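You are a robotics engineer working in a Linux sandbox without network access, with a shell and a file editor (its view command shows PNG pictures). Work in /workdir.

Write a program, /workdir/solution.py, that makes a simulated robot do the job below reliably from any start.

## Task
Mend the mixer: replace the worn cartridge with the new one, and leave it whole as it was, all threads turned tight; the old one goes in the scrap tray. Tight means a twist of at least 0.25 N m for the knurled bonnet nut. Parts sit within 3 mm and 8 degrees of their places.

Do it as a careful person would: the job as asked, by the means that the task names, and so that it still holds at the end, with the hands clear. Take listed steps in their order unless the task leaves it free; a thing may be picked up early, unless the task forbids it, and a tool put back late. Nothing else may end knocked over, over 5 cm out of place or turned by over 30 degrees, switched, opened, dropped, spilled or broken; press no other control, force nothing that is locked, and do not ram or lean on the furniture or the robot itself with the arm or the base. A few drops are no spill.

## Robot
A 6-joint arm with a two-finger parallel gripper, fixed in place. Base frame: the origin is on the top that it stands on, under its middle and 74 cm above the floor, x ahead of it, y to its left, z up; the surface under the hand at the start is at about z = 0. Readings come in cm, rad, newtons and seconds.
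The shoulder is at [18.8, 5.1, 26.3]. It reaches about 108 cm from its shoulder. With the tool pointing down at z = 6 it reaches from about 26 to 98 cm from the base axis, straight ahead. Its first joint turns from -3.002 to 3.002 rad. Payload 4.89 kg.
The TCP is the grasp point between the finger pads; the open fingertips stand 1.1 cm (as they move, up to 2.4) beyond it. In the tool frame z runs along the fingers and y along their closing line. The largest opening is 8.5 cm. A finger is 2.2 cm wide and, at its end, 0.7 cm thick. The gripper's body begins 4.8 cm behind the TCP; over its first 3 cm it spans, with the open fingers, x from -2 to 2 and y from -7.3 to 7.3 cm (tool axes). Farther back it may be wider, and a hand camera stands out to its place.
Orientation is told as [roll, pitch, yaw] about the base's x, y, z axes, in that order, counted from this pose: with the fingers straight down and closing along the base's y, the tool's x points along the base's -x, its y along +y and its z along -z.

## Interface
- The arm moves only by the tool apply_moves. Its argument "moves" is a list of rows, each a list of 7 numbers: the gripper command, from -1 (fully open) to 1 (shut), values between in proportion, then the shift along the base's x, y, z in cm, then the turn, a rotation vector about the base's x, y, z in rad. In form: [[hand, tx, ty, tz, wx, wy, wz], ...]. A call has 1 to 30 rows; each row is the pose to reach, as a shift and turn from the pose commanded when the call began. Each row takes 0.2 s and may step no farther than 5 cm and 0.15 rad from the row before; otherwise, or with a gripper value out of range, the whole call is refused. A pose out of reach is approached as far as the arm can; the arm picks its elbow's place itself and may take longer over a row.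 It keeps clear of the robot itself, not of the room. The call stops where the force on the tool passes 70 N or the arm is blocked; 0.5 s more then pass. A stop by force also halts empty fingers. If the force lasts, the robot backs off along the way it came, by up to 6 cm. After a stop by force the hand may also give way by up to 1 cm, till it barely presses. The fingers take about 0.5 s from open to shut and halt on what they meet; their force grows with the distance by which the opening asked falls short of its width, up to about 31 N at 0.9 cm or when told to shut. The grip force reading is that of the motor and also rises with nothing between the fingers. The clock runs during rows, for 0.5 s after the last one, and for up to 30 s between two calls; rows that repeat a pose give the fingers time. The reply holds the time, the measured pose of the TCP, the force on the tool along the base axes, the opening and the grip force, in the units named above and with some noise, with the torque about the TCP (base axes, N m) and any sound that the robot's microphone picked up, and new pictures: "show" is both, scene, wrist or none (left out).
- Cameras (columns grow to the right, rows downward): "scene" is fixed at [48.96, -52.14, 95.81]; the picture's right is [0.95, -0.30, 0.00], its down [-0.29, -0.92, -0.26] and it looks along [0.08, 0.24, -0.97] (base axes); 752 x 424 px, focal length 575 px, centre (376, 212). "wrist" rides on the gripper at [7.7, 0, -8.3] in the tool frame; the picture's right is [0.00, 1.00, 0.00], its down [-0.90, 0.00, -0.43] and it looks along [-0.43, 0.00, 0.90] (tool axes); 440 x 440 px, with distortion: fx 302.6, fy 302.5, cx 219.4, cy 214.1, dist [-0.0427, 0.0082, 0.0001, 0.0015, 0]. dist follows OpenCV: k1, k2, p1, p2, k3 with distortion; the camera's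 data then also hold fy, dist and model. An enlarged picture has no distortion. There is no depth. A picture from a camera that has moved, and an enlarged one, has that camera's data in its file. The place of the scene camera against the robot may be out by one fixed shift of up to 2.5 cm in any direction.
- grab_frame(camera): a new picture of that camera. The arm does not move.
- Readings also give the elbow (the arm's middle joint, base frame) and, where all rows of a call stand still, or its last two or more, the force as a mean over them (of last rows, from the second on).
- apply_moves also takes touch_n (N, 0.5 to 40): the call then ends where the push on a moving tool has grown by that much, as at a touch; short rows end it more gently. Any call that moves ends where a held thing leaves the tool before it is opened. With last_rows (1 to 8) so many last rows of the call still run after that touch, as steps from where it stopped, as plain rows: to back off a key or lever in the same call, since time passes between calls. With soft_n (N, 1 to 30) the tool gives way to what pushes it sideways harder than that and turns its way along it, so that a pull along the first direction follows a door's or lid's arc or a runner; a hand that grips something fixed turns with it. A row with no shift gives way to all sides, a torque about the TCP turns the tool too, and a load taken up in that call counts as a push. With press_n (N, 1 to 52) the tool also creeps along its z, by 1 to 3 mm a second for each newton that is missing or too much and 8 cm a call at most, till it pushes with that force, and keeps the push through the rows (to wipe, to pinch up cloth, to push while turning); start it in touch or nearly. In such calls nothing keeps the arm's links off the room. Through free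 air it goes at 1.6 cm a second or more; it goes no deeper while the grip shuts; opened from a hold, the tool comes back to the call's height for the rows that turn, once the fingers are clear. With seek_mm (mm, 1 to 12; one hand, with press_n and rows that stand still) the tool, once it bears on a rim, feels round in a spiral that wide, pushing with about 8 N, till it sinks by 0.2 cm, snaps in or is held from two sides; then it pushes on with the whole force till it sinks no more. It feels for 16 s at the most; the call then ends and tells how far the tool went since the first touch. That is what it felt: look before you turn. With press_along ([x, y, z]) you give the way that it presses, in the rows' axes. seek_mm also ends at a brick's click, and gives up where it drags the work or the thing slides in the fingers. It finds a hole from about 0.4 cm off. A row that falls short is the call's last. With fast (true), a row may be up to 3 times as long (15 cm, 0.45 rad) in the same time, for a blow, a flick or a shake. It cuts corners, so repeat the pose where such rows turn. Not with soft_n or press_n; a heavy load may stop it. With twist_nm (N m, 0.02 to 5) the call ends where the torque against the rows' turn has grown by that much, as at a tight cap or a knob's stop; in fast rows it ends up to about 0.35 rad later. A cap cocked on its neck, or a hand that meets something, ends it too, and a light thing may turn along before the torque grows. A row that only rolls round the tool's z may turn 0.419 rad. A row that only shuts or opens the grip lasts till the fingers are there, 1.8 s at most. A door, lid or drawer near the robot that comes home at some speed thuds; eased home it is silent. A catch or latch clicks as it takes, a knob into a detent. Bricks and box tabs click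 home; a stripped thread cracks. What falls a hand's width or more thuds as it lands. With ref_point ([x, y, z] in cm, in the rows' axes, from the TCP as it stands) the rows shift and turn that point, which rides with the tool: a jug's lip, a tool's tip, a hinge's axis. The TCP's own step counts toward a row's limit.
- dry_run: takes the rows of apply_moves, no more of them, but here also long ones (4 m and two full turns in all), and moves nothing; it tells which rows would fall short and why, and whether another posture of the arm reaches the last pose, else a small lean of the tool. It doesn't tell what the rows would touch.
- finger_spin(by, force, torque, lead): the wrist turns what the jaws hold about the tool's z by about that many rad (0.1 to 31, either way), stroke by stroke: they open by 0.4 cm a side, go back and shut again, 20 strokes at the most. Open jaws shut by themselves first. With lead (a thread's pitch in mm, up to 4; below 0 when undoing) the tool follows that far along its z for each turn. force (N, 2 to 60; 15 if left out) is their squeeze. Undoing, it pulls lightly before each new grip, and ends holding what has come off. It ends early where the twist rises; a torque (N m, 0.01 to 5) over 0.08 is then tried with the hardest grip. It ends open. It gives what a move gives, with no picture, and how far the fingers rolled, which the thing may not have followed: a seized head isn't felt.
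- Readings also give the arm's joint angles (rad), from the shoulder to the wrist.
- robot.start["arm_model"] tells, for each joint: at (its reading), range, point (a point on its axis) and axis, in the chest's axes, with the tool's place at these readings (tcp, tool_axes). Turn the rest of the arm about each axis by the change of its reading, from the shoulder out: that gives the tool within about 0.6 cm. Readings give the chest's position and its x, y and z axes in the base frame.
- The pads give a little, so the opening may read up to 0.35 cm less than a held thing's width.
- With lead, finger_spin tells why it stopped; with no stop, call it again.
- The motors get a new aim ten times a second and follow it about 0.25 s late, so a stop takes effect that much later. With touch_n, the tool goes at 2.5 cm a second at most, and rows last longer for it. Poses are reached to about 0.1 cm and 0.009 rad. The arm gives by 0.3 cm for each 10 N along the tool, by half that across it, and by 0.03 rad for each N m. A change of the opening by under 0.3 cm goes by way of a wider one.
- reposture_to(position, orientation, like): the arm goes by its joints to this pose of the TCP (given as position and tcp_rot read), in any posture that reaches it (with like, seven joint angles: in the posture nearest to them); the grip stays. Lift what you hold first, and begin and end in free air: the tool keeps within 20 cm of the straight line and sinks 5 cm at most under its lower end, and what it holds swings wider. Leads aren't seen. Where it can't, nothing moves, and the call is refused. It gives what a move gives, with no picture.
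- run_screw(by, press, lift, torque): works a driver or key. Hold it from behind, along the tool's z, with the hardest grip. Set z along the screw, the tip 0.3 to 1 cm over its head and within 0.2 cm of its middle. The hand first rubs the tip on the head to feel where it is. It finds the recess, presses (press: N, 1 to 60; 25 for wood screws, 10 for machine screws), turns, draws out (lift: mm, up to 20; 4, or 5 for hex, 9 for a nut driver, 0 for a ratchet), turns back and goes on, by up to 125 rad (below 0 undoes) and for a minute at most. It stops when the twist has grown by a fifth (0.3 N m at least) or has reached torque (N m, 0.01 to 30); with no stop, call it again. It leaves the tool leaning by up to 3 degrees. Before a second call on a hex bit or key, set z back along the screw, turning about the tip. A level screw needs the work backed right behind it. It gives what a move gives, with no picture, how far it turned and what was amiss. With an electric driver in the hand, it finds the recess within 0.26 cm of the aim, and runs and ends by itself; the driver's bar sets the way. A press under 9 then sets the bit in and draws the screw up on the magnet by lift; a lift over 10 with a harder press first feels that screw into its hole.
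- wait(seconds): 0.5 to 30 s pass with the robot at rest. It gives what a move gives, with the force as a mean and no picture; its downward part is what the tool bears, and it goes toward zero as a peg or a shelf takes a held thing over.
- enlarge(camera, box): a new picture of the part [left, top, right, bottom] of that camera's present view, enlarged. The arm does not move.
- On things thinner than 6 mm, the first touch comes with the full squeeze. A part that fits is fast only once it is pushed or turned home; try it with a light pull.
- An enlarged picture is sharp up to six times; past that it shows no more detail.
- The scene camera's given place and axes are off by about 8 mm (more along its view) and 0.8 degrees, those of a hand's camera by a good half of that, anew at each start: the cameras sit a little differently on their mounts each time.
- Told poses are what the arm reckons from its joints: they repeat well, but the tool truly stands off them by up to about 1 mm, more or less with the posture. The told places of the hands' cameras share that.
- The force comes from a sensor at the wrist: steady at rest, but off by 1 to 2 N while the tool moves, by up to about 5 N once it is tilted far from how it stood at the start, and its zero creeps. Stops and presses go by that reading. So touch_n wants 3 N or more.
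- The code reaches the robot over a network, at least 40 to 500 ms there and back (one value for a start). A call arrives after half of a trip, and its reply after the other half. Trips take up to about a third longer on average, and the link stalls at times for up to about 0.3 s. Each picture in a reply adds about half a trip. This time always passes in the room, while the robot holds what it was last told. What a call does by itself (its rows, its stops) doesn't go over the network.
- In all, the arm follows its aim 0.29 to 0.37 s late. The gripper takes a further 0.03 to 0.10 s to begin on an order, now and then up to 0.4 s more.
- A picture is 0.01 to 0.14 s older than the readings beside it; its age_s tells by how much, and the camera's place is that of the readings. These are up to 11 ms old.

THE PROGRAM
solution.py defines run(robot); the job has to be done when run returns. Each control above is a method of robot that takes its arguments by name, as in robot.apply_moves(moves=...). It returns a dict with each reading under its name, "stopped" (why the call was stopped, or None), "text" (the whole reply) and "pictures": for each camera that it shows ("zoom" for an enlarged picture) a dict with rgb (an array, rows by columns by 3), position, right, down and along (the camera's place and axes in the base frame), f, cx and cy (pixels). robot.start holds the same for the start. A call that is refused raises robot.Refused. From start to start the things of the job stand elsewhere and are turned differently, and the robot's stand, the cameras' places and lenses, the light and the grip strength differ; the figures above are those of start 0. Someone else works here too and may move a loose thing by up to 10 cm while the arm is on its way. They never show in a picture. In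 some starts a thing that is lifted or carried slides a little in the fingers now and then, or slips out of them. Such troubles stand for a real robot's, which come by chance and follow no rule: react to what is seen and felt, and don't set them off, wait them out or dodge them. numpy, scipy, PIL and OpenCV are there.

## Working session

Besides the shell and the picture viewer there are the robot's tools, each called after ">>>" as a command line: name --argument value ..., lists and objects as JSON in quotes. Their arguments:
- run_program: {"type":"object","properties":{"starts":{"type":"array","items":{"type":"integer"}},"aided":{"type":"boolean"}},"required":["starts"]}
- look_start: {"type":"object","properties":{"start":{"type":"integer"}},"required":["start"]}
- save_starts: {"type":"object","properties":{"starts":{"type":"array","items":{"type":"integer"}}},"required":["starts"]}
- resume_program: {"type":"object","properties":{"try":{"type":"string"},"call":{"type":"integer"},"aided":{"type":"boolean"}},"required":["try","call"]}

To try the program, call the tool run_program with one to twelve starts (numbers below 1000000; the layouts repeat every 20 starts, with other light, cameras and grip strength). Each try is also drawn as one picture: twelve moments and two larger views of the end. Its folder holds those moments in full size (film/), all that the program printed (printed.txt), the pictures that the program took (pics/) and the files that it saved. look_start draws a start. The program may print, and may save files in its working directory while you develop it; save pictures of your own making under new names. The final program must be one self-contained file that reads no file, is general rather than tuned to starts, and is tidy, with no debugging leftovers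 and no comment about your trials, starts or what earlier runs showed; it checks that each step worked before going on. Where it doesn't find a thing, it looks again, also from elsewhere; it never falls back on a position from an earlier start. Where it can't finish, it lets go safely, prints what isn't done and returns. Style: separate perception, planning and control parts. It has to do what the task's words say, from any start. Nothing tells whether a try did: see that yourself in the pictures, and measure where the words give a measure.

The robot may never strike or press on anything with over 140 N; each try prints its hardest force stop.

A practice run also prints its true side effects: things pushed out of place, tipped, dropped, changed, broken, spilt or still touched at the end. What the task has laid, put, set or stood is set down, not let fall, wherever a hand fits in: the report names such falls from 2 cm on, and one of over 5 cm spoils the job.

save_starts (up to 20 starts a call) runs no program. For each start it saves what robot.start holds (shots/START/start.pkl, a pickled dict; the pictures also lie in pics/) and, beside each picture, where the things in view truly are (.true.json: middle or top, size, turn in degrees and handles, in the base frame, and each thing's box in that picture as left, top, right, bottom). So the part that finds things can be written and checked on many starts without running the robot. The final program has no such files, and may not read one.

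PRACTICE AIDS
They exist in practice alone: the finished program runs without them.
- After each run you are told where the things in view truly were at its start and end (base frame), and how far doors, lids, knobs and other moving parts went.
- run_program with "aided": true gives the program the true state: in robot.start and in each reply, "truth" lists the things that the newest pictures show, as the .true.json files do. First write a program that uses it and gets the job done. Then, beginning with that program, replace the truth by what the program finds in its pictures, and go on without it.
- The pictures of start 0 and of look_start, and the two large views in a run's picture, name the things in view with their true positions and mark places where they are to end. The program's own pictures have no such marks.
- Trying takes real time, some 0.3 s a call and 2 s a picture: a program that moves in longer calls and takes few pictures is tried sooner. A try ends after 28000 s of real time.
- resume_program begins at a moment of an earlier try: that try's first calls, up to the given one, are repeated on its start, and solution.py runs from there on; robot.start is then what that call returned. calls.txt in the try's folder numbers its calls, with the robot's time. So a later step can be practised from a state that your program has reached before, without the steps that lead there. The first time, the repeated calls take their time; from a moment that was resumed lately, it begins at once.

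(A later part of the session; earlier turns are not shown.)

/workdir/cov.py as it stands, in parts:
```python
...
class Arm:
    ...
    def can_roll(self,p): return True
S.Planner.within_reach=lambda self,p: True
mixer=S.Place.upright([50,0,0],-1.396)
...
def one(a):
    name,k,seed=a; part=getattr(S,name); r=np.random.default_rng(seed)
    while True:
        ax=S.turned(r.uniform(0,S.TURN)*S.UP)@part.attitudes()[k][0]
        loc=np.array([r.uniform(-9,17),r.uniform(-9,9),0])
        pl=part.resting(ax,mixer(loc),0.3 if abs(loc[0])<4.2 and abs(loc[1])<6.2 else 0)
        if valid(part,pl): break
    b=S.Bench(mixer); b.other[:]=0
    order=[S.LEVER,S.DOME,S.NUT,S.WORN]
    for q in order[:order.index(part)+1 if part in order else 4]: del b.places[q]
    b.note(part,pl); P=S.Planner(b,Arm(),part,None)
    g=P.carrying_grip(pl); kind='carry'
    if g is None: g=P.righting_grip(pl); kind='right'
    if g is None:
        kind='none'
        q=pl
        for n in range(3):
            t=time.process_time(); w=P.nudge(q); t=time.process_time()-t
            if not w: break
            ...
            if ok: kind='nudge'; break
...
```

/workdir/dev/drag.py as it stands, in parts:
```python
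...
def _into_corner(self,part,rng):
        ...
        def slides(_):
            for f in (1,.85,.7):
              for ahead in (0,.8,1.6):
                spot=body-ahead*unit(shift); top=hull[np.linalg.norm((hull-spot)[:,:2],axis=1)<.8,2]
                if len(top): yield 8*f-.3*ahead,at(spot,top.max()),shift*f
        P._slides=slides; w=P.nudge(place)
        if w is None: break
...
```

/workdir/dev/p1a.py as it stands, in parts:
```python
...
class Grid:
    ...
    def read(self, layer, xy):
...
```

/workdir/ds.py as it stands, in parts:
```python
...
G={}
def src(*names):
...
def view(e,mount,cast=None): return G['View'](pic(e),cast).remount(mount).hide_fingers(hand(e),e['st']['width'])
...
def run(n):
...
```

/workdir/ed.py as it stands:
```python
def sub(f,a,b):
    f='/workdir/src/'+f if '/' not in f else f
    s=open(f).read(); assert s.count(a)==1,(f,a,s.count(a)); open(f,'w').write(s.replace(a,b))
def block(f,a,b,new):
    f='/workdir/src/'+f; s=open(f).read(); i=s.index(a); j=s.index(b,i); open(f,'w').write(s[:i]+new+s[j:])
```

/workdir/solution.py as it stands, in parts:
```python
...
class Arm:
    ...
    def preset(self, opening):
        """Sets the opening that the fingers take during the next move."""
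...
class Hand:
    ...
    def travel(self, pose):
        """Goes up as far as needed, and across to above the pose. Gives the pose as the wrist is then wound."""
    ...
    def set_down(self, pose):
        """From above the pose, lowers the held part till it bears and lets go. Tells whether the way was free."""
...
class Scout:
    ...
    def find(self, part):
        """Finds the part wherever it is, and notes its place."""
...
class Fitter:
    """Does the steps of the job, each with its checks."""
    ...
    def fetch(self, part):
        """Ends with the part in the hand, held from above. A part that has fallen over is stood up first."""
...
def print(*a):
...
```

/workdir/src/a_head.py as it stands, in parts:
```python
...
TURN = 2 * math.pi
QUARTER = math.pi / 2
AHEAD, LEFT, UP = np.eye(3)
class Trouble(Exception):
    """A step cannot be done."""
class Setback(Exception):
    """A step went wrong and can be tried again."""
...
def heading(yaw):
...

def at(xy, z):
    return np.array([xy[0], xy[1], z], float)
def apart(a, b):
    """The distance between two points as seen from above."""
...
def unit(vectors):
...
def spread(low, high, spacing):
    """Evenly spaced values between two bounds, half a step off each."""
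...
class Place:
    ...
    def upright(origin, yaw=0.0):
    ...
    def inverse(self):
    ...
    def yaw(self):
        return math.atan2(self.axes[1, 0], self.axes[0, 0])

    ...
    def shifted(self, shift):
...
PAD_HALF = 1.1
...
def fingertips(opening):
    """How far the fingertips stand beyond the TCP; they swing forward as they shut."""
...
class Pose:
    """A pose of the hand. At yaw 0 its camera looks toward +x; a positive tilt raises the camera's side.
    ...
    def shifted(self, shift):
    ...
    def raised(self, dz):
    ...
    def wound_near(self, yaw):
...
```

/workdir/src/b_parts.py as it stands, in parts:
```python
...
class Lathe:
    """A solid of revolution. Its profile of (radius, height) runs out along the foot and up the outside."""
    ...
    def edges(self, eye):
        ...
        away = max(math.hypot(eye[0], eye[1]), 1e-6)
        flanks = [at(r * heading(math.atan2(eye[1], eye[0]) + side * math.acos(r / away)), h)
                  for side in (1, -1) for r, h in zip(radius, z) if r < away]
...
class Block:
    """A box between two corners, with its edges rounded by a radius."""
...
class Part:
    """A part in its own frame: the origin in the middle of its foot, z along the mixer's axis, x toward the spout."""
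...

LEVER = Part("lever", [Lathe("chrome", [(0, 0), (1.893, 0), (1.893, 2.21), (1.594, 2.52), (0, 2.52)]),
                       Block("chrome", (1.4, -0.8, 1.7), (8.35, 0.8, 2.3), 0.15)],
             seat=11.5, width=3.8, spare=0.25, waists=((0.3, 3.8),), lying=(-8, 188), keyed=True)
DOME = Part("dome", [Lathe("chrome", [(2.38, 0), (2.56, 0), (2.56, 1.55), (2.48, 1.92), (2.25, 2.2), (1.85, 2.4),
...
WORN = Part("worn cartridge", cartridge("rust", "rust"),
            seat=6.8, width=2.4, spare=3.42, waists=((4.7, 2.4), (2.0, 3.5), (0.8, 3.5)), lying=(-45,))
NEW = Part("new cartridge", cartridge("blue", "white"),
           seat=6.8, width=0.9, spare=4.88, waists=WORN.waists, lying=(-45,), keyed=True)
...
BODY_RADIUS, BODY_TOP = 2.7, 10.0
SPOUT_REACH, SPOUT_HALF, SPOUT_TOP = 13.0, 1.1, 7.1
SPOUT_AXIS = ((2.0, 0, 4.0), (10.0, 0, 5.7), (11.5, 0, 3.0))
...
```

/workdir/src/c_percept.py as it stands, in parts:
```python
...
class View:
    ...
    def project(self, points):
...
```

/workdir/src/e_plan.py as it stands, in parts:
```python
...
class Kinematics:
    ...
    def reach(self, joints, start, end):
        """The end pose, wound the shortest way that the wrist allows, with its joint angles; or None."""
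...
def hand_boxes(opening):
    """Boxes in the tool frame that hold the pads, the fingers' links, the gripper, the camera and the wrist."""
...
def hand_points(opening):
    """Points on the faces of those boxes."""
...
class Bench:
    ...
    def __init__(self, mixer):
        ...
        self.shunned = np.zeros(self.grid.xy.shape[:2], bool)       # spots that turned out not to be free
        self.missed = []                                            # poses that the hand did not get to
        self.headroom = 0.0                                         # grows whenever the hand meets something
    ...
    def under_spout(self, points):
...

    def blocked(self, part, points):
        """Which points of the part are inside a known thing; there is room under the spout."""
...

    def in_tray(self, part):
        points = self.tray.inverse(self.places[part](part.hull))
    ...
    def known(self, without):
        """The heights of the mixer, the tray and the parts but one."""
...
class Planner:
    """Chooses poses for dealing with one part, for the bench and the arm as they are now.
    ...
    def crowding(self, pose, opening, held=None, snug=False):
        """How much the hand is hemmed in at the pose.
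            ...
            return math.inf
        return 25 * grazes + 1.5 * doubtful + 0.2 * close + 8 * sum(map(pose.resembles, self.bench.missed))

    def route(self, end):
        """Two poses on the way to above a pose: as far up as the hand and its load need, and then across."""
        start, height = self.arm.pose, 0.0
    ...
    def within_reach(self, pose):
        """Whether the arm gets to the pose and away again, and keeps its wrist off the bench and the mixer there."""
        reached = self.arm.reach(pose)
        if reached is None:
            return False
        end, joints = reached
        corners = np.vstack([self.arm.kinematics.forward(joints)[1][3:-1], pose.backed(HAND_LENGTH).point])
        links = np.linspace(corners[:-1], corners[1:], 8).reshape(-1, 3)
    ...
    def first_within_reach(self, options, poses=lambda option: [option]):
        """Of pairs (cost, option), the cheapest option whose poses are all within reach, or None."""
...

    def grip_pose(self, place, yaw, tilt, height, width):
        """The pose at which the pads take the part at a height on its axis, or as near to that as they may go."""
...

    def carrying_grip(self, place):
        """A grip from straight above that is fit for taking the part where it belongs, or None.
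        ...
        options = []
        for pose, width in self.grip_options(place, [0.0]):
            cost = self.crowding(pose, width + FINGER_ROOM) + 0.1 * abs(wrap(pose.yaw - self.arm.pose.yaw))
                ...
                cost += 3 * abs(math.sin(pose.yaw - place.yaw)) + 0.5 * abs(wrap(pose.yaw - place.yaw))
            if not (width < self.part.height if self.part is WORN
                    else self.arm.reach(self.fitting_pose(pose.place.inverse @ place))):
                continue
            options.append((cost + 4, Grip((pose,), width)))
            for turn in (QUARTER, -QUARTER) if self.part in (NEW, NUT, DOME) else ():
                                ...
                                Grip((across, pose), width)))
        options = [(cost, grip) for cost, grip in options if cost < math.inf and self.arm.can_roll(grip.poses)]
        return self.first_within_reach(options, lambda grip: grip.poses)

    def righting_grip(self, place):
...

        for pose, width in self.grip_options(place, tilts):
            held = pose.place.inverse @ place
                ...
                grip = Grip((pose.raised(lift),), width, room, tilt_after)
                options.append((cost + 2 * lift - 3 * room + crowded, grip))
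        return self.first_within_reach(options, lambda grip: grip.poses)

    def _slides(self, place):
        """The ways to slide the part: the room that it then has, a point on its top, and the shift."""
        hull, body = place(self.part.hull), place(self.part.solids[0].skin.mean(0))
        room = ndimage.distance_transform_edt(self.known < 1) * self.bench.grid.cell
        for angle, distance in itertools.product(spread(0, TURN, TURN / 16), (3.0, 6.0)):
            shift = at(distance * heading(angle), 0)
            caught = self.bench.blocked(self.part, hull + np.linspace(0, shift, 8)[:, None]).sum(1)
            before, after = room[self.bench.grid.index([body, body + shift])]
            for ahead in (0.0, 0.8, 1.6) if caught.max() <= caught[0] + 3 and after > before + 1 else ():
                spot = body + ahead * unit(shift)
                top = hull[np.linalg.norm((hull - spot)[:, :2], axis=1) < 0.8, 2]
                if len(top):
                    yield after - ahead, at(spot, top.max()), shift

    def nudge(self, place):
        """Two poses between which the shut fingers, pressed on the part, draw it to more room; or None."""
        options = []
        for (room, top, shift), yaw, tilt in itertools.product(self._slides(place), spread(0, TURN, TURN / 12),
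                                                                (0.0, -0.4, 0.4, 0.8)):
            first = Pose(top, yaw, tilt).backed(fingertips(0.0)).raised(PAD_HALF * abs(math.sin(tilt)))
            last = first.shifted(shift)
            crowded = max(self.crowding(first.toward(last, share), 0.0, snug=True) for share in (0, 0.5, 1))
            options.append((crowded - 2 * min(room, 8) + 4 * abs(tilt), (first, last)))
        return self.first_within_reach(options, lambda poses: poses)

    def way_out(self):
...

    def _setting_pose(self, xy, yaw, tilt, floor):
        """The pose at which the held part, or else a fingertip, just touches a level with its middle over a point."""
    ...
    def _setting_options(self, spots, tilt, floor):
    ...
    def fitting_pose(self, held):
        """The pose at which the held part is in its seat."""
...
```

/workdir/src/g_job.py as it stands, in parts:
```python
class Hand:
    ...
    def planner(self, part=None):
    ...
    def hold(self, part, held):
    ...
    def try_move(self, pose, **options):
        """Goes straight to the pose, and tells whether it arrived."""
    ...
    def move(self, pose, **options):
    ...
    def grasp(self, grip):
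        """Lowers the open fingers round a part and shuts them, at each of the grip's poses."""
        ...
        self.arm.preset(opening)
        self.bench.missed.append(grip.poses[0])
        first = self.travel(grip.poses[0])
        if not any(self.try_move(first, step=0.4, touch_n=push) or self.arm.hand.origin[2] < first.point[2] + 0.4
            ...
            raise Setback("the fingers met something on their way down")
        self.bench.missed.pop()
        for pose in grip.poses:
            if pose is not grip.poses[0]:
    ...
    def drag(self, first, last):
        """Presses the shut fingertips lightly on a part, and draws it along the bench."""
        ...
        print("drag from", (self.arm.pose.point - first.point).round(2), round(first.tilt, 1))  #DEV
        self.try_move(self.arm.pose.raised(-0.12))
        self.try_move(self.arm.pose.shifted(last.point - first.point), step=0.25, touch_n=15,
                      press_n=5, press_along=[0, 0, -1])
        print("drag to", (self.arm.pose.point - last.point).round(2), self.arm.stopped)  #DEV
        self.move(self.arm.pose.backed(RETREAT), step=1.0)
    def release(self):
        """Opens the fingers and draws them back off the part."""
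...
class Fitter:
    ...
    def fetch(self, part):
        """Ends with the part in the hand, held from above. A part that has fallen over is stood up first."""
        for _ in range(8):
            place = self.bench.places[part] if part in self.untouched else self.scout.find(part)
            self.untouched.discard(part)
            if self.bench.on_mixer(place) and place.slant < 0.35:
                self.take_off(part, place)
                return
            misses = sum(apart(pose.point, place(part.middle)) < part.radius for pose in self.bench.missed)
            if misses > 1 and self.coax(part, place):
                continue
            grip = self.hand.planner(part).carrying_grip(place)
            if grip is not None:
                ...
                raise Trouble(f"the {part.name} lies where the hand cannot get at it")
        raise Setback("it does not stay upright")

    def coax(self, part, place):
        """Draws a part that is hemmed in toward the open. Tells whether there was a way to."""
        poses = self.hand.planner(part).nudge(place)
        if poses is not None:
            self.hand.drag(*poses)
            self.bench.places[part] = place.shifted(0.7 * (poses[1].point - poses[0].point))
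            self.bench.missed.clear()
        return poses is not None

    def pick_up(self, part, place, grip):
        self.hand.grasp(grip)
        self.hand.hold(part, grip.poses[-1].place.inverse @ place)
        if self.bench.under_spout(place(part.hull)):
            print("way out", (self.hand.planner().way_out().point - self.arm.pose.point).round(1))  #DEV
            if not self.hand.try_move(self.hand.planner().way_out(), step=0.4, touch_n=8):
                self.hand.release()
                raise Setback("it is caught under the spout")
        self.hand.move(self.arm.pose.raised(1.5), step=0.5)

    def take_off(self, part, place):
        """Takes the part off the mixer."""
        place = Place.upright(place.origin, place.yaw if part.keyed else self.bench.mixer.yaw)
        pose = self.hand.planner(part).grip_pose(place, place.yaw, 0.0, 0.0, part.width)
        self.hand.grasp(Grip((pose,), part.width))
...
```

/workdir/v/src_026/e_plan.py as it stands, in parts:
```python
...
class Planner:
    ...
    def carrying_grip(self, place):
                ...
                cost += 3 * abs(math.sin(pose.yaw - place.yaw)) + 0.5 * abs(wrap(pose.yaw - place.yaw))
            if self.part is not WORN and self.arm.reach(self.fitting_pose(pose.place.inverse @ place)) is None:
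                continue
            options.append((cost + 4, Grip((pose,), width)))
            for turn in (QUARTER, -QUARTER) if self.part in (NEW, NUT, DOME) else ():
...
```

View /workdir/runs/046_start4/film.png

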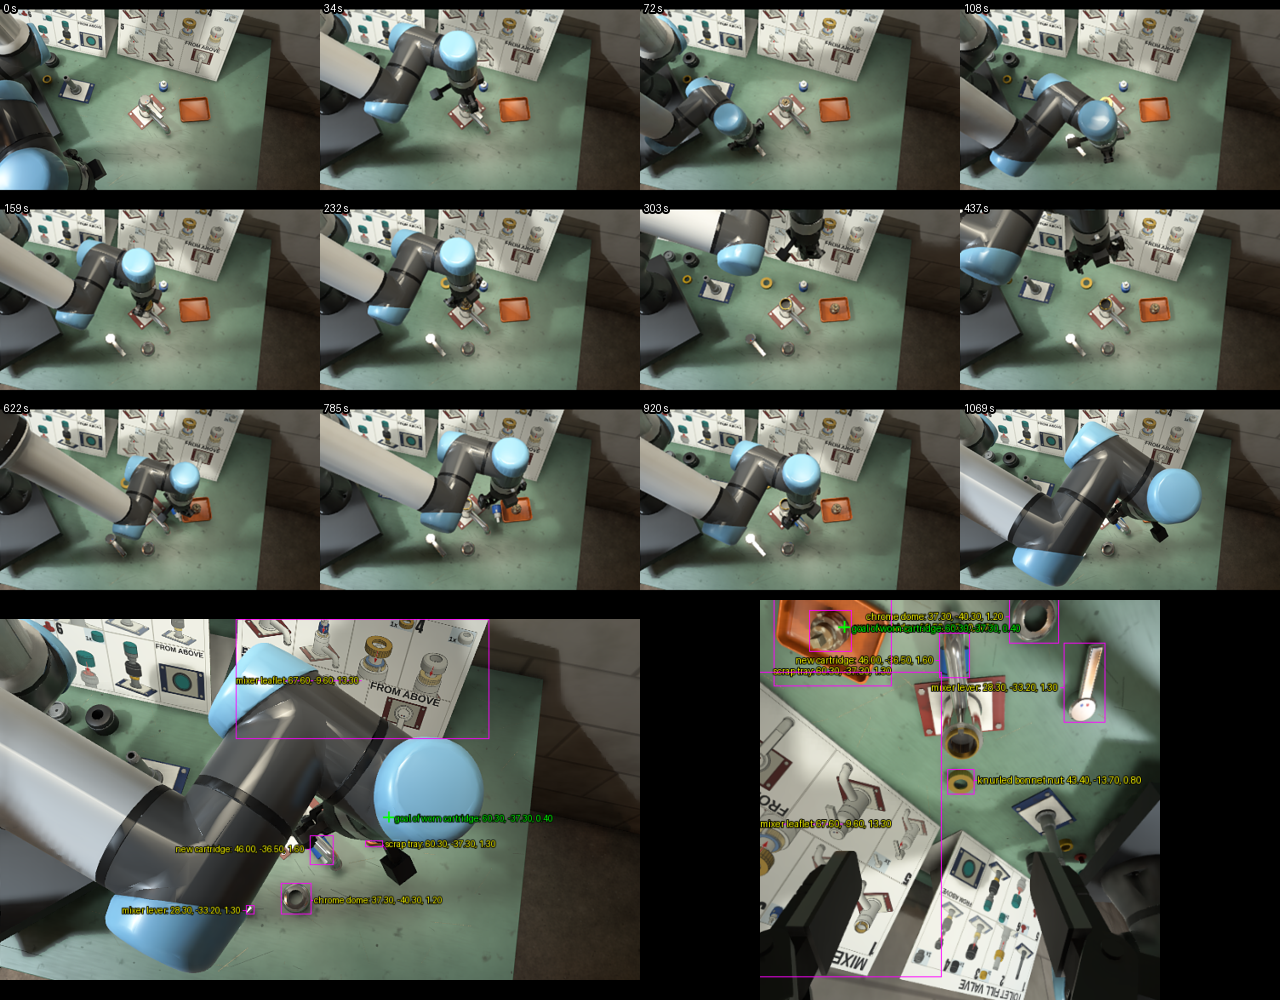

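```bash
cd /workdir && python - <<'EOF'
from ed import *
block('e_plan.py','    def blocked(self, part, points):','    def in_tray(','')
sub('e_plan.py','''    def route(self, end):
''','''    def snags(self, hull, shift):
        """How many points of the part run into a known thing as it slides; there is room under the spout."""
        points = hull[::3] + np.linspace(0, shift, 10)[:, None]
        index = self.bench.grid.index(points)
        spout = self.bench.mixer(np.vstack([np.linspace(*ends, 12) for ends in itertools.pairwise(SPOUT_AXIS)]))
        inside = np.where(np.isclose(self.known[index], SPOUT_TOP),
                          spatial.cKDTree(spout).query(points)[0] < SPOUT_HALF,
                          points[..., 2] + 0.7 < self.known[index]).sum(1)
        return inside.max() - inside[0]

    def route(self, end):
''')
sub('e_plan.py','''        reached = self.arm.reach(pose)
        if reached is None:
            return False
        end, joints = reached
''','''        reached = pose and self.arm.reach(pose)
        if reached is None:
            return False
        end, joints = reached
''')
block('e_plan.py','    def grip_pose(','    def carrying_grip(','''    def grip_pose(self, place, yaw, tilt, spot, width):
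        """The pose at which the pads take the part round a point of it, or as near to that as they may go."""
        axes, tip = Pose(place.origin, yaw, tilt).axes, fingertips(width)
        point = place(spot) - axes @ ((tip - 0.8) * UP)
        lowest = point[2] - tip * math.cos(tilt) - PAD_HALF * abs(math.sin(tilt))
        floor = place(self.part.hull)[:, 2].min() + (self.part.spare if place.slant < 0.5 else 0.25)
        return Pose(point + max(floor - lowest, 0) * UP, yaw, tilt)

    def _round_holds(self, place):
        """The yaws at which the fingers take the part across its axis, each with a point there and the width."""
        part = self.part
        if 0.5 < place.slant < math.pi - 0.5:
            yaws = bearing_of(place.axes[:, 2]) + np.array([0, math.pi])
        else:
            yaws = place.yaw + np.arange(0, TURN, QUARTER if part is NEW else TURN / 16)
        waists = [(part.spare + 0.8, part.width)] if place.slant < 0.5 else part.waists
        return [(yaw, height * UP, width) for yaw in yaws for height, width in waists]

    def _flat_holds(self, place):
        """The same for two flat faces that stand on end: the part's foot and top, or those of the lever's bar."""
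        faces = [(2, self.part.height / 2 * UP, self.part.height)]
        if self.part is LEVER:
            faces += [(axis, np.array([out, 0, BAR.middle[2]]), round(BAR.high[axis] - BAR.low[axis], 1))
                      for axis in (1, 2) for out in (4.5, 7.0)]
        return [(bearing_of(place.axes[:, axis]) + turn, spot, width) for axis, spot, width in faces
                if abs(place.axes[2, axis]) < 0.4 for turn in (QUARTER, -QUARTER)]

    def grip_options(self, place, holds, tilts):
        """The poses at which the part fits between the pads, each with its width there."""
        for (yaw, spot, width), tilt in itertools.product(holds, tilts):
            pose, boxes = self.grip_pose(place, yaw, tilt, spot, width), hand_boxes(width + 0.3)
            hull = (pose.place.inverse @ place)(self.part.hull)[:, None]
            if not ((hull > boxes[:, 0] - 0.15 * AHEAD) & (hull < boxes[:, 1] + 0.15 * AHEAD)).all(-1).any():
                yield pose, width

    def way_out(self, grip, place):
        """The pose to which the gripped part is drawn so that no spout is over it, or None if it would be caught."""
        pose, load, options = grip.poses[-1], place(self.part.hull), []
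        if not self.bench.under_spout(load):
            return pose
        hand = pose.place(hand_points(grip.width))
        hand = hand[hand[:, 2] < self.known.max()]
        for turn in np.arange(0, TURN, TURN / 24):
            way = at(heading(self.bench.mixer.yaw + turn), 0)
            distance = next(cm for cm in itertools.count(1) if not self.bench.under_spout(load + cm * way))
            shift = distance * way + 0.3 * UP
            swept = hand + np.linspace(0, shift, 10)[:, None]
            meets, grazes = ((swept[..., 2] < heights[self.bench.grid.index(swept)]).sum()
                             for heights in (self.known, self.solid))
            if meets <= 3 and self.snags(load, shift) <= 2:
                options.append((distance + 0.2 * grazes, pose.shifted(shift)))
        return min(options, key=lambda entry: entry[0])[1] if options else None

    def _best_grip(self, options, place):
        return self.first_within_reach(options, lambda grip: dict.fromkeys([self.way_out(grip, place), *grip.poses]))

''')
sub('e_plan.py','self.grip_options(place, [0.0])','self.grip_options(place, self._round_holds(place), [0.0])')
sub('e_plan.py','''            if not (width < self.part.height if self.part is WORN
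                    else self.arm.reach(self.fitting_pose(pose.place.inverse @ place))):
                continue
''','''            if self.part is not WORN and self.arm.reach(self.fitting_pose(pose.place.inverse @ place)) is None:
                continue
''')
sub('e_plan.py','''self.arm.can_roll(grip.poses)]
        return self.first_within_reach(options, lambda grip: grip.poses)
''','''self.arm.can_roll(grip.poses)]
        return self._best_grip(options, place)
''')
sub('e_plan.py','self.grip_options(place, tilts):','self.grip_options(place, self._round_holds(place) + self._flat_holds(place), tilts):')
sub('e_plan.py','''crowded, grip))
        return self.first_within_reach(options, lambda grip: grip.poses)
''','''crowded, grip))
        return self._best_grip(options, place)
''')
block('e_plan.py','    def _slides(self, place):','    def _setting_pose(','''    def _slides(self, place):
        """The ways to slide the part toward the open: how good each is, a point on the part's top, and the shift."""
        hull, body = place(self.part.hull), place(self.part.solids[0].skin.mean(0))
        room = ndimage.distance_transform_edt(self.known < 1) * self.bench.grid.cell
        for angle, distance in itertools.product(spread(0, TURN, TURN / 16), (3.0, 6.0)):
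            shift = at(distance * heading(angle), 0)
            before, after = room[self.bench.grid.index([body, body + shift])]
            for ahead in (0.0, 0.7, 1.4) if after > before + 1 and self.snags(hull, shift) <= 2 else ():
                spot = body + ahead * unit(shift)
                top = hull[np.linalg.norm((hull - spot)[:, :2], axis=1) < 0.6, 2]
                if len(top):
                    yield min(after, 8) - 2 * ahead, at(spot, top.max()), shift

    def dragging_poses(self, place):
        """Two poses between which the shut fingers, pressed on the part, draw it toward the open; or None."""
        options = []
        for (merit, top, shift), yaw, tilt in itertools.product(self._slides(place), spread(0, TURN, TURN / 12),
                                                                (0.0, -0.4, 0.4, 0.8)):
            lowest_edge = Pose(top, yaw, tilt).axes @ [-np.sign(tilt) * PAD_HALF, 0, fingertips(0.0)]
            first = Pose(top - lowest_edge, yaw, tilt)
            crowded = max(self.crowding(first.shifted(share * shift), 0.0, snug=True) for share in (0, 0.2, 0.5, 1))
            options.append((crowded - 2 * merit + 4 * abs(tilt), (first, first.shifted(shift))))
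        return self.first_within_reach(options, lambda poses: poses)

''')
sub('a_head.py','''def at(xy, z):''','''def bearing_of(vector):
    return math.atan2(vector[1], vector[0])


def at(xy, z):''')
sub('a_head.py','''math.atan2(self.axes[1, 0], self.axes[0, 0])''','''bearing_of(self.axes[:, 0])''')
sub('b_parts.py','heading(math.atan2(eye[1], eye[0]) + side','heading(bearing_of(eye) + side')
sub('b_parts.py','''LEVER = Part("lever", [Lathe("chrome", [(0, 0), (1.893, 0), (1.893, 2.21), (1.594, 2.52), (0, 2.52)]),
                       Block("chrome", (1.4, -0.8, 1.7), (8.35, 0.8, 2.3), 0.15)],
''','''BAR = Block("chrome", (1.4, -0.8, 1.7), (8.35, 0.8, 2.3), 0.15)
LEVER = Part("lever", [Lathe("chrome", [(0, 0), (1.893, 0), (1.893, 2.21), (1.594, 2.52), (0, 2.52)]), BAR],
''')
sub('e_plan.py','np.array([out, 0, BAR.middle[2]])','at((out, 0), BAR.skin[:, 2].mean())')
sub('e_plan.py','''            faces += [(axis, at((out, 0), BAR.skin[:, 2].mean()), round(BAR.high[axis] - BAR.low[axis], 1))''','''            faces += [(axis, at((out, 0), BAR.skin[:, 2].mean()), BAR.high[axis] - BAR.low[axis])''')
sub('g_job.py','grip_pose(place, place.yaw, 0.0, 0.0, part.width)','grip_pose(place, place.yaw, 0.0, np.zeros(3), part.width)')
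sub('g_job.py','''        self.try_move(self.arm.pose.raised(-0.12))
        self.try_move(self.arm.pose.shifted(last.point - first.point), step=0.25, touch_n=15,
                      press_n=5, press_along=[0, 0, -1])
''','''        self.try_move(self.arm.pose.raised(-0.25), step=0.1)
        self.try_move(self.arm.pose.shifted(last.point - first.point), step=0.2, touch_n=15)
''')
block('g_job.py','    def coax(self','    def take_off(','''    def coax(self, part, place):
        """Draws a part that is hemmed in toward the open. Tells whether there was a way to."""
        poses = self.hand.planner(part).dragging_poses(place)
        if poses is not None:
            self.bench.tried.append(poses[0])
            self.hand.drag(*poses)
            self.bench.places[part] = place.shifted((poses[1].point - poses[0].point) / 2)
        return poses is not None

    def pick_up(self, part, place, grip):
        way_out = self.hand.planner(part).way_out(grip, place)
        self.bench.tried.append(grip.poses[0])
        self.hand.grasp(grip)
        self.hand.hold(part, grip.poses[-1].place.inverse @ place)
        if way_out is not grip.poses[-1]:
            print("way out", (way_out.point - self.arm.pose.point).round(1))  #DEV
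            if not self.hand.try_move(way_out.wound_near(self.arm.pose.yaw), step=0.4, touch_n=8):
                self.hand.release()
                raise Setback("it is caught under the spout")
        self.bench.tried.pop()
        self.hand.move(self.arm.pose.raised(1.5), step=0.5)

''')
sub('g_job.py','''        self.bench.missed.append(grip.poses[0])
''','')
sub('g_job.py','''        self.bench.missed.pop()
''','')
sub('g_job.py','''            misses = sum(apart(pose.point, place(part.middle)) < part.radius for pose in self.bench.missed)
            if misses > 1 and self.coax(part, place):
                continue
''','''            tries = sum(apart(pose.point, place(part.middle)) < part.radius for pose in self.bench.tried)
            if tries % 3 == 2 and self.coax(part, place):
                continue
''')
sub('g_job.py','''        """Ends with the part in the hand, held from above. A part that has fallen over is stood up first."""
''','''        """Ends with the part in the hand, held from above.

        One that has fallen over is stood up first; one that is hemmed in, or was missed twice, is drawn into the open.
        """
''')
sub('g_job.py','raise Setback("it does not stay upright")','raise Trouble(f"the {part.name} cannot be stood up in the open")')
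sub('g_job.py','''        for _ in range(8):
            place = self.bench.places[part] if''','''        for _ in range(12):
            place = self.bench.places[part] if''')
sub('e_plan.py','self.missed = []                                            # poses that the hand did not get to','self.tried = []                                             # poses at which the hand did not get a part')
sub('e_plan.py','self.bench.missed','self.bench.tried')
s=open('cov.py').read().replace('P.nudge(','P.dragging_poses(').replace("S.Planner.within_reach=lambda self,p: True","S.Planner.within_reach=lambda self,p: p is not None")
s=s.replace("g=P.carrying_grip(pl); kind='carry'","t0=time.process_time(); g=P.carrying_grip(pl); kind='carry'").replace("    if g is None:\n        kind='none'","    if time.process_time()-t0>5: print('slow',name,k,loc,time.process_time()-t0)\n    if g is None:\n        kind='none'")
open('cov.py','w').write(s)
s=open('dev/drag.py').read().replace('P.nudge(','P.dragging_poses(').replace("(0,.8,1.6)","(0,.7,1.4)").replace('<.8,2]','<.6,2]'); open('dev/drag.py','w').write(s)
EOF
./build.sh final; awk 'length>120' solution.py; time V=1 python cov.py 100 | grep -v "True"
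```

```text
2032 solution.py
NEW 0 {'carry': 83, 'right': 16, 'nudge': 1, 'none': 0} []
NEW 1 {'carry': 0, 'right': 92, 'nudge': 5, 'none': 3} [(5.7, 1.3, 172), (6.5, 0.2, 130), (5.9, 0.4, -148)]
WORN 0 {'carry': 93, 'right': 5, 'nudge': 2, 'none': 0} []
WORN 1 {'carry': 68, 'right': 24, 'nudge': 5, 'none': 3} [(5.7, 1.3, 172), (6.5, 0.2, 130), (5.9, 0.4, -148)]
NUT 0 {'carry': 77, 'right': 18, 'nudge': 4, 'none': 1} [(5.7, 1.3, -98)]
NUT 1 {'carry': 0, 'right': 95, 'nudge': 4, 'none': 1} [(5.7, 1.3, -98)]
NUT 2 {'carry': 0, 'right': 92, 'nudge': 8, 'none': 0} []
DOME 0 {'carry': 74, 'right': 16, 'nudge': 4, 'none': 6} [(7.7, 0.9, 30), (5.7, 1.3, -98), (6.5, 0.2, -140), (5.9, 0.4, -58), (5.1, -0.7, 75), (5.7, 0.2, -98)]
DOME 1 {'carry': 0, 'right': 89, 'nudge': 3, 'none': 8} [(12.0, 0.3, 10), (7.7, 0.9, 30), (5.7, 1.3, -98), (10.6, -0.6, -13), (6.5, 0.2, -140), (12.7, 0.9, 3), (5.9, 0.4, -58), (5.7, 0.2, -98)]
DOME 2 {'carry': 0, 'right': 97, 'nudge': 3, 'none': 0} []
LEVER 0 {'carry': 50, 'right': 44, 'nudge': 5, 'none': 1} [(7.7, 0.9, 30)]
LEVER 1 {'carry': 0, 'right': 98, 'nudge': 1, 'none': 1} [(7.7, 0.9, 30)]
LEVER 2 {'carry': 0, 'right': 96, 'nudge': 3, 'none': 1} [(9.6, -0.6, -96)]
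LEVER 3 {'carry': 0, 'right': 91, 'nudge': 8, 'none': 1} [(5.7, 0.4, -129)]
slow DOME 1 [12.6754027   0.86228028  0.        ] 5.146845036000002
real	3m14.866s
user	6m4.774s
sys	0m1.698s
```

```bash
cd /workdir && cat > tsp.py <<'EOF'
from ds import *
src('a-e'); out=[]
c=[]
for n in ('046_start4','046_start2','046_start3'):
    L=run(n); S=L[0]['state']; M=G['Place'].upright(S['M'],S['psi'])
    for i,e in enumerate(L):
        if e['name'] in('grab_frame',) and i>30:
            h=hand(e); cam=M.inverse(h(G['CAMERA_POINT'])); d=cam-[11.5,0,3]
            look=M.axes.T@h.axes@[-0.43,0,0.9]
            if -d@look/np.linalg.norm(d)>0.85: c.append((abs(d[1])/(d@d),n,i))
c.sort(reverse=True); seen=set()
for s,n,i in c:
    if (n,round(s,3)) in seen: continue
    seen.add((n,round(s,3)))
    L=run(n); S=L[0]['state']; M=G['Place'].upright(S['M'],S['psi'])
    try: v=view(L[i],S['mount'],S['cast'])
    except Exception as ex: continue
    p=v.project(M(np.array([[9.,0,3.5]])))[0]; K=4; x0,y0=np.clip(p-55,0,330).astype(int)
    im=cv2.resize(np.clip((v.rgb[y0:y0+110,x0:x0+110,::-1]/255)**.7*255,0,255).astype(np.uint8),None,fx=K,fy=K,interpolation=cv2.INTER_CUBIC)
    for z,col in ((2,(0,0,255)),(3,(0,255,255)),(4,(255,0,0))):
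        for a in np.arange(0,6.28,.4):
            q=(v.project(M(np.array([[11.5+1.1*np.cos(a),1.1*np.sin(a),z]])))[0]-[x0,y0]+.5)*K
            cv2.circle(im,tuple(int(t) for t in q),1,col,-1)
    out.append(im); print(n,i,round(s,3))
    if len(out)==6: break
cv2.imwrite('v/spout.png',np.vstack([np.hstack(out[:3]),np.hstack(out[3:])]))
EOF
python tsp.py
```

```text
046_start4 56 0.019
046_start4 133 0.017
046_start4 123 0.016
046_start2 40 0.014
046_start3 37 0.014
046_start4 39 0.013
```

View /workdir/v/spout.png

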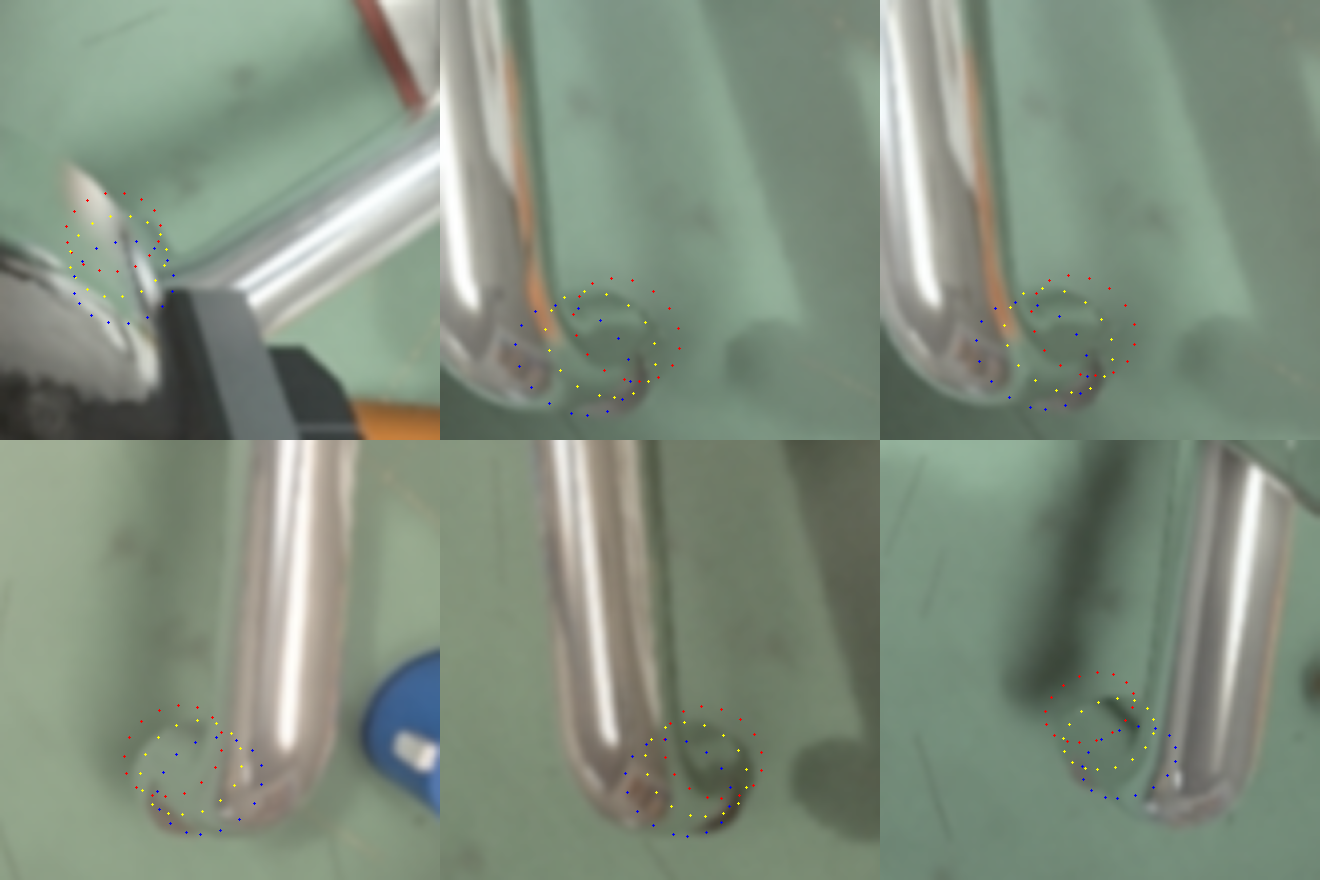

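```bash
cd /workdir && python - <<'EOF'
from ed import *
sub('b_parts.py','SPOUT_REACH, SPOUT_HALF, SPOUT_TOP = 13.0, 1.1, 7.1','SPOUT_REACH, SPOUT_HALF, SPOUT_BOTTOM, SPOUT_TOP = 13.0, 1.1, 2.9, 7.1')
sub('e_plan.py','spatial.cKDTree(spout).query(points)[0] < SPOUT_HALF,','(spatial.cKDTree(spout).query(points)[0] < SPOUT_HALF) & (points[..., 2] > SPOUT_BOTTOM),')
EOF
./build.sh final; awk 'length>120' solution.py; time V=1 python cov.py 100 NEW NUT DOME | grep -v "True"
cat > dev/drag.py <<'EOF'


import zlib as _zlib
def _into_corner(self,part,rng):
    b=self.bench; place=self.scout.find(part); side=math.copysign(1,b.mixer.inverse(place.origin)[1])
    if b.tray is not None and apart(b.tray.origin,b.mixer((8,side*9,0)))<10: side=-side
    # carry it to beside the spout
    self.fetch(part); P=self.hand.planner()
    pose=P.first_within_reach(P._setting_options([(k,b.mixer((7+d,side*(9+k),0))) for k in (0,1,2) for d in (0,2,-2)],0.0,0.0))
    if pose is None: return
    self.hand.set_down(self.hand.travel(pose)); place=b.places[part]
    goal=b.mixer((rng.uniform(4.2,9),side*rng.uniform(1.0,3.3),0))
    for k in range(4):
        P=self.hand.planner(part); body=place(part.solids[0].skin.mean(0)); hull=place(part.hull)
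        if apart(goal,body)<.7: break
        shift=at((goal-body)[:2],0); shift*=min(1,9/np.linalg.norm(shift))
        if part is NEW and place.slant<.3:
            way=at(heading(b.mixer.yaw+side*rng.uniform(0,3.1)),0); self.arm.preset(0.0)
            w=P.first_within_reach([(P.crowding(q,0.0)+P.crowding(q.shifted(5*way),0.0),q) for q in (Pose(at(body-2.5*way,8.1),y) for y in spread(0,TURN,.5))])
            if w is None: continue
            w=self.hand.travel(w); self.hand.try_move(w,step=.5,touch_n=6); self.hand.try_move(w.shifted(5.5*way),step=.3,touch_n=8); self.hand.try_move(self.arm.pose.raised(5))
            b.places[part]=place.shifted(4*way); place=self.scout.find(part); continue
        def slides(_):
            for f in (1,.85,.7):
              for ahead in (0,.7,1.4):
                spot=body-ahead*unit(shift); top=hull[np.linalg.norm((hull-spot)[:,:2],axis=1)<.6,2]
                if len(top): yield 12*f-.3*ahead,at(spot,top.max()),shift*f
        P._slides=slides; w=P.dragging_poses(place)
        if w is None: break
        self.hand.drag(*w); b.places[part]=place.shifted(.8*(w[1].point-w[0].point)); old=place; place=self.scout.find(part)
        print('DRAG',part.name,(w[1].point-w[0].point).round(1),(place(part.middle)-old(part.middle)).round(1))
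    q=b.mixer.inverse@place
    print('CORNER',part.name,q(part.solids[0].skin.mean(0)).round(1),'slant',round(q.slant,1),'yaw',round(q.yaw,1))
_bring0=Fitter.bring
def _bring(self,part,deliver):
    rng=np.random.default_rng(_zlib.crc32(self.bench.mixer.origin.tobytes()+part.name.encode()))
    if deliver is Fitter.fit:
        try: _into_corner(self,part,rng)
        except Setback as s: print('harness',s)
    _bring0(self,part,deliver)
Fitter.bring=_bring
EOF
./build.sh dev dev/drag.py
```

```text
2032 solution.py
NEW 0 {'carry': 83, 'right': 16, 'nudge': 1, 'none': 0} []
NEW 1 {'carry': 0, 'right': 92, 'nudge': 5, 'none': 3} [(5.7, 1.3, 172), (6.5, 0.2, 130), (5.9, 0.4, -148)]
NUT 0 {'carry': 77, 'right': 18, 'nudge': 4, 'none': 1} [(5.7, 1.3, -98)]
NUT 1 {'carry': 0, 'right': 95, 'nudge': 4, 'none': 1} [(5.7, 1.3, -98)]
NUT 2 {'carry': 0, 'right': 92, 'nudge': 8, 'none': 0} []
DOME 0 {'carry': 75, 'right': 21, 'nudge': 4, 'none': 0} []
DOME 1 {'carry': 0, 'right': 97, 'nudge': 3, 'none': 0} []
DOME 2 {'carry': 0, 'right': 97, 'nudge': 3, 'none': 0} []
2130 solution.py
real	1m22.151s
user	2m35.612s
sys	0m0.883s
```

>>> run_program --starts '[0,1,3,4,6,8]' --aided true

```text
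start 0: the program ran to its end; ended at 1363 s after 852 calls; force stops 0; side effects: none; picture: runs/047_start0/film.png
truly, at the start (base frame, cm): new cartridge middle [48.0, -21.9, 3.3], turned -80.0 degrees; chrome dome middle [55.0, -31.3, 10.0], turned 10.0 degrees; mixer lever middle [55.6, -34.5, 12.8], turned 10.0 degrees; scrap tray top [75.0, -40.5, 0.4], turned 24.0 degrees
truly, at the end (base frame, cm): chrome dome middle [55.0, -31.3, 10.0], turned 14.0 degrees; mixer lever middle [55.5, -34.5, 12.8], turned 9.0 degrees; worn cartridge middle [77.2, -39.1, 3.7], turned 40.0 degrees; scrap tray top [77.2, -39.1, 0.4], turned 28.0 degrees; mixer leaflet middle [77.5, -11.6, 13.3], turned -46.0 degrees; scrap tray middle [77.2, -39.1, 1.3], turned 28.0 degrees
DRAG nut [6.1 0.7 0. ] [ 1.1 -0.6 -0. ] DRAG nut [5.  1.3 0. ] [ 1.6 -0.3  0.1] DRAG nut [3.4 1.6 0. ] [1.  0.1 0. ] DRAG nut [2.4 1.6 0. ] [1.2 0.5 0. ] CORNER nut [ 6.2 -4.2  1. ] slant 0.1 yaw 1.3 DRAG dome [5.7 3.5 0. ] [ 5.5  3.1 -0. ] DRAG dome [0.9 0.7 0. ] [0.2 0.  0. ] DRAG dome [0.7 0.7 0. ] [ 0.1 -0.   0. ] DRAG dome [0.8 0.8 0. ] [0.2 0.1 0. ] CORNER dome [ 6.9 -2.4  1.3] slant 0.0 yaw 1.0 DRAG lever [9.  0.8 0. ] [4.7 0.4 0. ] DRAG lever [4.6 0.6 0. ] [3.9 0.5 0. ] DRAG lever [0.7 0.2 0. ] [0.6 0.  0. ] CORNER lever [ 6.3 -2.6  1.2] slant 0.0 yaw 1.1 The mixer is mended. cpu 160

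start 1: the program ran to its end; ended at 1377 s after 732 calls; force stops 0; side effects: none; picture: runs/047_start1/film.png
truly, at the start (base frame, cm): new cartridge middle [23.0, -72.1, 3.3], turned 137.0 degrees; chrome dome middle [26.8, -51.0, 10.0], turned -35.0 degrees; mixer lever middle [24.9, -53.7, 12.8], turned -35.0 degrees; scrap tray top [31.8, -76.5, 0.4], turned -90.0 degrees; fill valve leaflet middle [54.7, -8.0, 13.3], turned -90.0 degrees; mixer leaflet middle [53.5, -60.5, 13.3], turned -104.0 degrees; black float middle [38.3, -8.5, 2.2], turned -90.0 degrees
truly, at the end (base frame, cm): chrome dome middle [26.8, -51.0, 10.0], turned -62.0 degrees; mixer lever middle [24.9, -53.7, 12.8], turned -35.0 degrees; worn cartridge middle [31.9, -76.5, 3.7], turned -5.0 degrees; scrap tray top [31.8, -76.5, 0.4], turned -90.0 degrees; mixer leaflet middle [53.5, -60.5, 13.3], turned -104.0 degrees; scrap tray middle [31.8, -76.5, 1.3], turned -90.0 degrees
DRAG nut [ 5.8 -2.3  0. ] [ 5.6 -2.3  0.1] CORNER nut [ 7.7 -3.1  0.9] slant 0.0 yaw -2.2 DRAG dome [-2.   6.3  0. ] [-1.5  3.8 -0.1] DRAG dome [-0.8  3.7  0. ] [-0.4  0.2  0. ] DRAG dome [-0.4  3.   0. ] [-0.5  0.4  0. ] DRAG dome [0.1 2.6 0. ] [-0.2  0.1  0. ] CORNER dome [6.9 4.3 1.3] slant 0.0 yaw -0.0 DRAG lever [ 6.7 -3.3  0. ] [ 4.6 -2.8  0. ] DRAG lever [ 3.1 -1.   0. ] [ 0.3 -0.5  0. ] DRAG lever [ 2.1 -0.4  0. ] [ 0.1 -0.1  0. ] DRAG lever [ 1.9 -0.3  0. ] [ 0.2 -0.3  0. ] CORNER lever [ 6.  -3.9  1.2] slant 0.0 yaw 0.4 The mixer is mended. cpu 105

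start 3: the program ran to its end; ended at 991 s after 705 calls; force stops 0; side effects: none; picture: runs/047_start3/film.png
truly, at the start (base frame, cm): new cartridge middle [10.0, -31.3, 3.3], turned -26.0 degrees; chrome dome middle [26.8, -36.0, 10.0], turned -35.0 degrees; mixer lever middle [24.9, -38.7, 12.8], turned -35.0 degrees; scrap tray top [38.4, -39.4, 0.4], turned 81.0 degrees; scrap tray middle [38.4, -39.4, 1.3], turned 81.0 degrees
truly, at the end (base frame, cm): new cartridge middle [6.3, -39.0, 3.3], turned 88.0 degrees; knurled bonnet nut middle [11.8, -48.5, 0.8], turned 46.0 degrees; chrome dome middle [36.3, -25.6, 1.2], turned -35.0 degrees; mixer lever middle [28.3, -53.1, 1.3], turned -35.0 degrees; worn cartridge middle [38.3, -39.5, 3.7], turned 55.0 degrees; scrap tray top [38.4, -39.4, 0.4], turned 81.0 degrees; scrap tray middle [38.4, -39.4, 1.3], turned 81.0 degrees
DRAG new cartridge [ 8.1 -3.9  0. ] [ 4.2 -3.2  0.1] DRAG new cartridge [ 6.5 -2.   0. ] [ 3.7 -2.9 -0.1] CORNER new cartridge [ 9.8 -4.2  1.8] slant 1.6 yaw 2.5 Stopped, since the new cartridge cannot be stood up in the open. Not done: fit the new car cpu 133

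start 4: the program ran to its end; ended at 1900 s after 971 calls; force stops 0; side effects: none; picture: runs/047_start4/film.png
truly, at the start (base frame, cm): new cartridge middle [54.8, -22.8, 3.3], turned -162.0 degrees; chrome dome middle [44.4, -27.7, 10.0], turned 10.0 degrees; mixer lever middle [45.0, -30.9, 12.8], turned 10.0 degrees; scrap tray top [59.8, -36.9, 0.4], turned 153.0 degrees
truly, at the end (base frame, cm): chrome dome middle [44.4, -27.7, 10.0], turned 7.0 degrees; mixer lever middle [44.9, -30.9, 12.8], turned 9.0 degrees; worn cartridge middle [60.0, -36.9, 3.7], turned 10.0 degrees; scrap tray top [59.8, -36.9, 0.4], turned 153.0 degrees; scrap tray middle [59.8, -36.9, 1.3], turned 153.0 degrees; mixer leaflet middle [67.6, -9.6, 13.3], turned -49.0 degrees
DRAG new cartridge [8.3 3.5 0. ] [ 1.8  2.2 -0.2] DRAG new cartridge [6.5 1.4 0. ] [6.7 1.1 0.2] CORNER new cartridge [ 6.1 -2.   2.1] slant 1.6 yaw -2.1 DRAG nut [ 6.4 -0.4  0. ] [ 0.6 -0.1 -0.1] DRAG nut [ 5.8 -0.3  0. ] [ 0. -0.  0.] DRAG nut [ 5.8 -0.2  0. ] [0.1 0.  0. ] DRAG nut [ 5.7 -0.3  0. ] [-0. -0.  0.] CORNER nut [ 5.3 -8.3  0.9] slant 0.0 yaw -2.9 DRAG dome [6.1 2.9 0. ] [ 5.9  2.8 -0.1] DRAG dome [1.  0.5 0. ] [1.  0.5 0. ] CORNER dome [ 7.  -1.6  1.3] slant 0.0 yaw -0.5 DRAG lever [ 9.  -0.8  0. ] [ 4.2 -0.5 -0. ] DRAG lever [ 4.6 -0.4  0. ] [ 0. -0.  0.] DRAG lever [ 4.6 -0.4  0. ] [ 0. -0.  0.] DRAG lever [ 4.5 -0.4  0. ] [0. 0. 0.] CORNER lever [ 6.7 -7.6  1.2] slant 0.0 yaw 1.1 The mixer is mended. cpu 246

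start 6: the program ran to its end; ended at 1551 s after 873 calls; force stops 0; side effects: none; picture: runs/047_start6/film.png
truly, at the start (base frame, cm): new cartridge middle [57.8, -32.7, 3.3], turned -174.0 degrees; chrome dome middle [47.9, -24.2, 10.0], turned 10.0 degrees; mixer lever middle [48.5, -27.4, 12.8], turned 10.0 degrees; scrap tray top [69.5, -38.7, 0.4], turned -45.0 degrees
truly, at the end (base frame, cm): chrome dome middle [47.9, -24.2, 10.0], turned 10.0 degrees; mixer lever middle [48.5, -27.4, 12.7], turned 9.0 degrees; worn cartridge middle [69.5, -38.7, 3.7], turned 10.0 degrees; scrap tray top [69.5, -38.7, 0.4], turned -45.0 degrees; mixer leaflet middle [67.8, -8.0, 13.3], turned -47.0 degrees; scrap tray middle [69.5, -38.7, 1.3], turned -45.0 degrees
DRAG new cartridge [-6.6  0.1  0. ] [-1.3  0.1 -0.1] DRAG new cartridge [-5.2 -0.1  0. ] [-3.   0.6 -0.1] DRAG new cartridge [-2.2 -0.7  0. ] [1.6 0.4 0.1] CORNER new cartridge [8.5 7.  1.8] slant 1.6 yaw -1.4 DRAG nut [ 6.7 -0.7  0. ] [ 0.5 -0.1 -0. ] DRAG nut [ 6.3 -0.6  0. ] [ 0.2 -0.1  0. ] DRAG nut [ 6.2 -0.5  0. ] [-0.1 -0.   0. ] DRAG nut [ 6.2 -0.5  0. ] [ 0. -0.  0.] CORNER nut [ 5.3 -8.4  0.9] slant 0.0 yaw 2.9 DRAG dome [5.3 3.8 0. ] [ 4.4  3.  -0.1] DRAG dome [0.9 0.8 0. ] [0.2 0.1 0. ] DRAG dome [0.7 0.8 0. ] [0.2 0.1 0. ] DRAG dome [0.5 0.7 0. ] [ 0.1 -0.   0. ] CORNER dome [ 6.8 -3.6  1.3] slant 0.0 yaw -0.5 DRAG lever [ 9. -0.  0.] [ 4.3 -0.2  0. ] DRAG lever [4.9 0.1 0. ] [ 0.2 -0.   0. ] DRAG lever [4.8 0.1 0. ] [-0.1  0.  -0. ] DRAG lever [4.9 0.1 0. ] [ 0. -0.  0.] CORNER lever [ 6.3 -7.4  1.2] slant 0.0 yaw 1.0 The mixer is mended. cpu 249

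start 8: the program ran to its end; ended at 1234 s after 735 calls; force stops 0; side effects: none; picture: runs/047_start8/film.png
truly, at the start (base frame, cm): new cartridge middle [39.3, 4.2, 3.3], turned -74.0 degrees; chrome dome middle [40.9, -10.0, 10.0], turned 10.0 degrees; mixer lever middle [41.4, -13.2, 12.8], turned 10.0 degrees; scrap tray top [62.4, -24.5, 0.4], turned -45.0 degrees; fill valve leaflet middle [30.2, 40.1, 13.3], turned -45.0 degrees; black float middle [19.0, 28.1, 2.2], turned -45.0 degrees; mixer leaflet middle [67.3, 3.5, 13.3], turned -50.0 degrees; yellow lock ring middle [14.0, 21.8, 0.7], turned -45.0 degrees
truly, at the end (base frame, cm): chrome dome middle [40.9, -10.0, 10.0], turned -40.0 degrees; mixer lever middle [41.4, -13.2, 12.8], turned 10.0 degrees; worn cartridge middle [63.1, -23.9, 3.7], turned 11.0 degrees; scrap tray top [64.4, -22.9, 0.4], turned -44.0 degrees; mixer leaflet middle [67.3, 3.5, 13.3], turned -50.0 degrees; scrap tray middle [64.4, -22.9, 1.3], turned -44.0 degrees
DRAG nut [-5.7  1.1  0. ] [-5.6  1.  -0. ] DRAG nut [-1.1  0.3  0. ] [-0.8  0.2  0. ] CORNER nut [6.7 2.9 0.9] slant 0.0 yaw -2.7 DRAG dome [-6.6  0.4  0. ] [-6.4  0.3 -0.1] CORNER dome [7.5 2.8 1.3] slant 0.0 yaw -0.5 DRAG lever [6.5 1.3 0. ] [ 5.9  1.1 -0.1] DRAG lever [1.6 0.3 0. ] [ 0.8 -0.3  0. ] CORNER lever [ 6.4 -3.3  1.2] slant 0.0 yaw 0.3 The mixer is mended. cpu 115
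```

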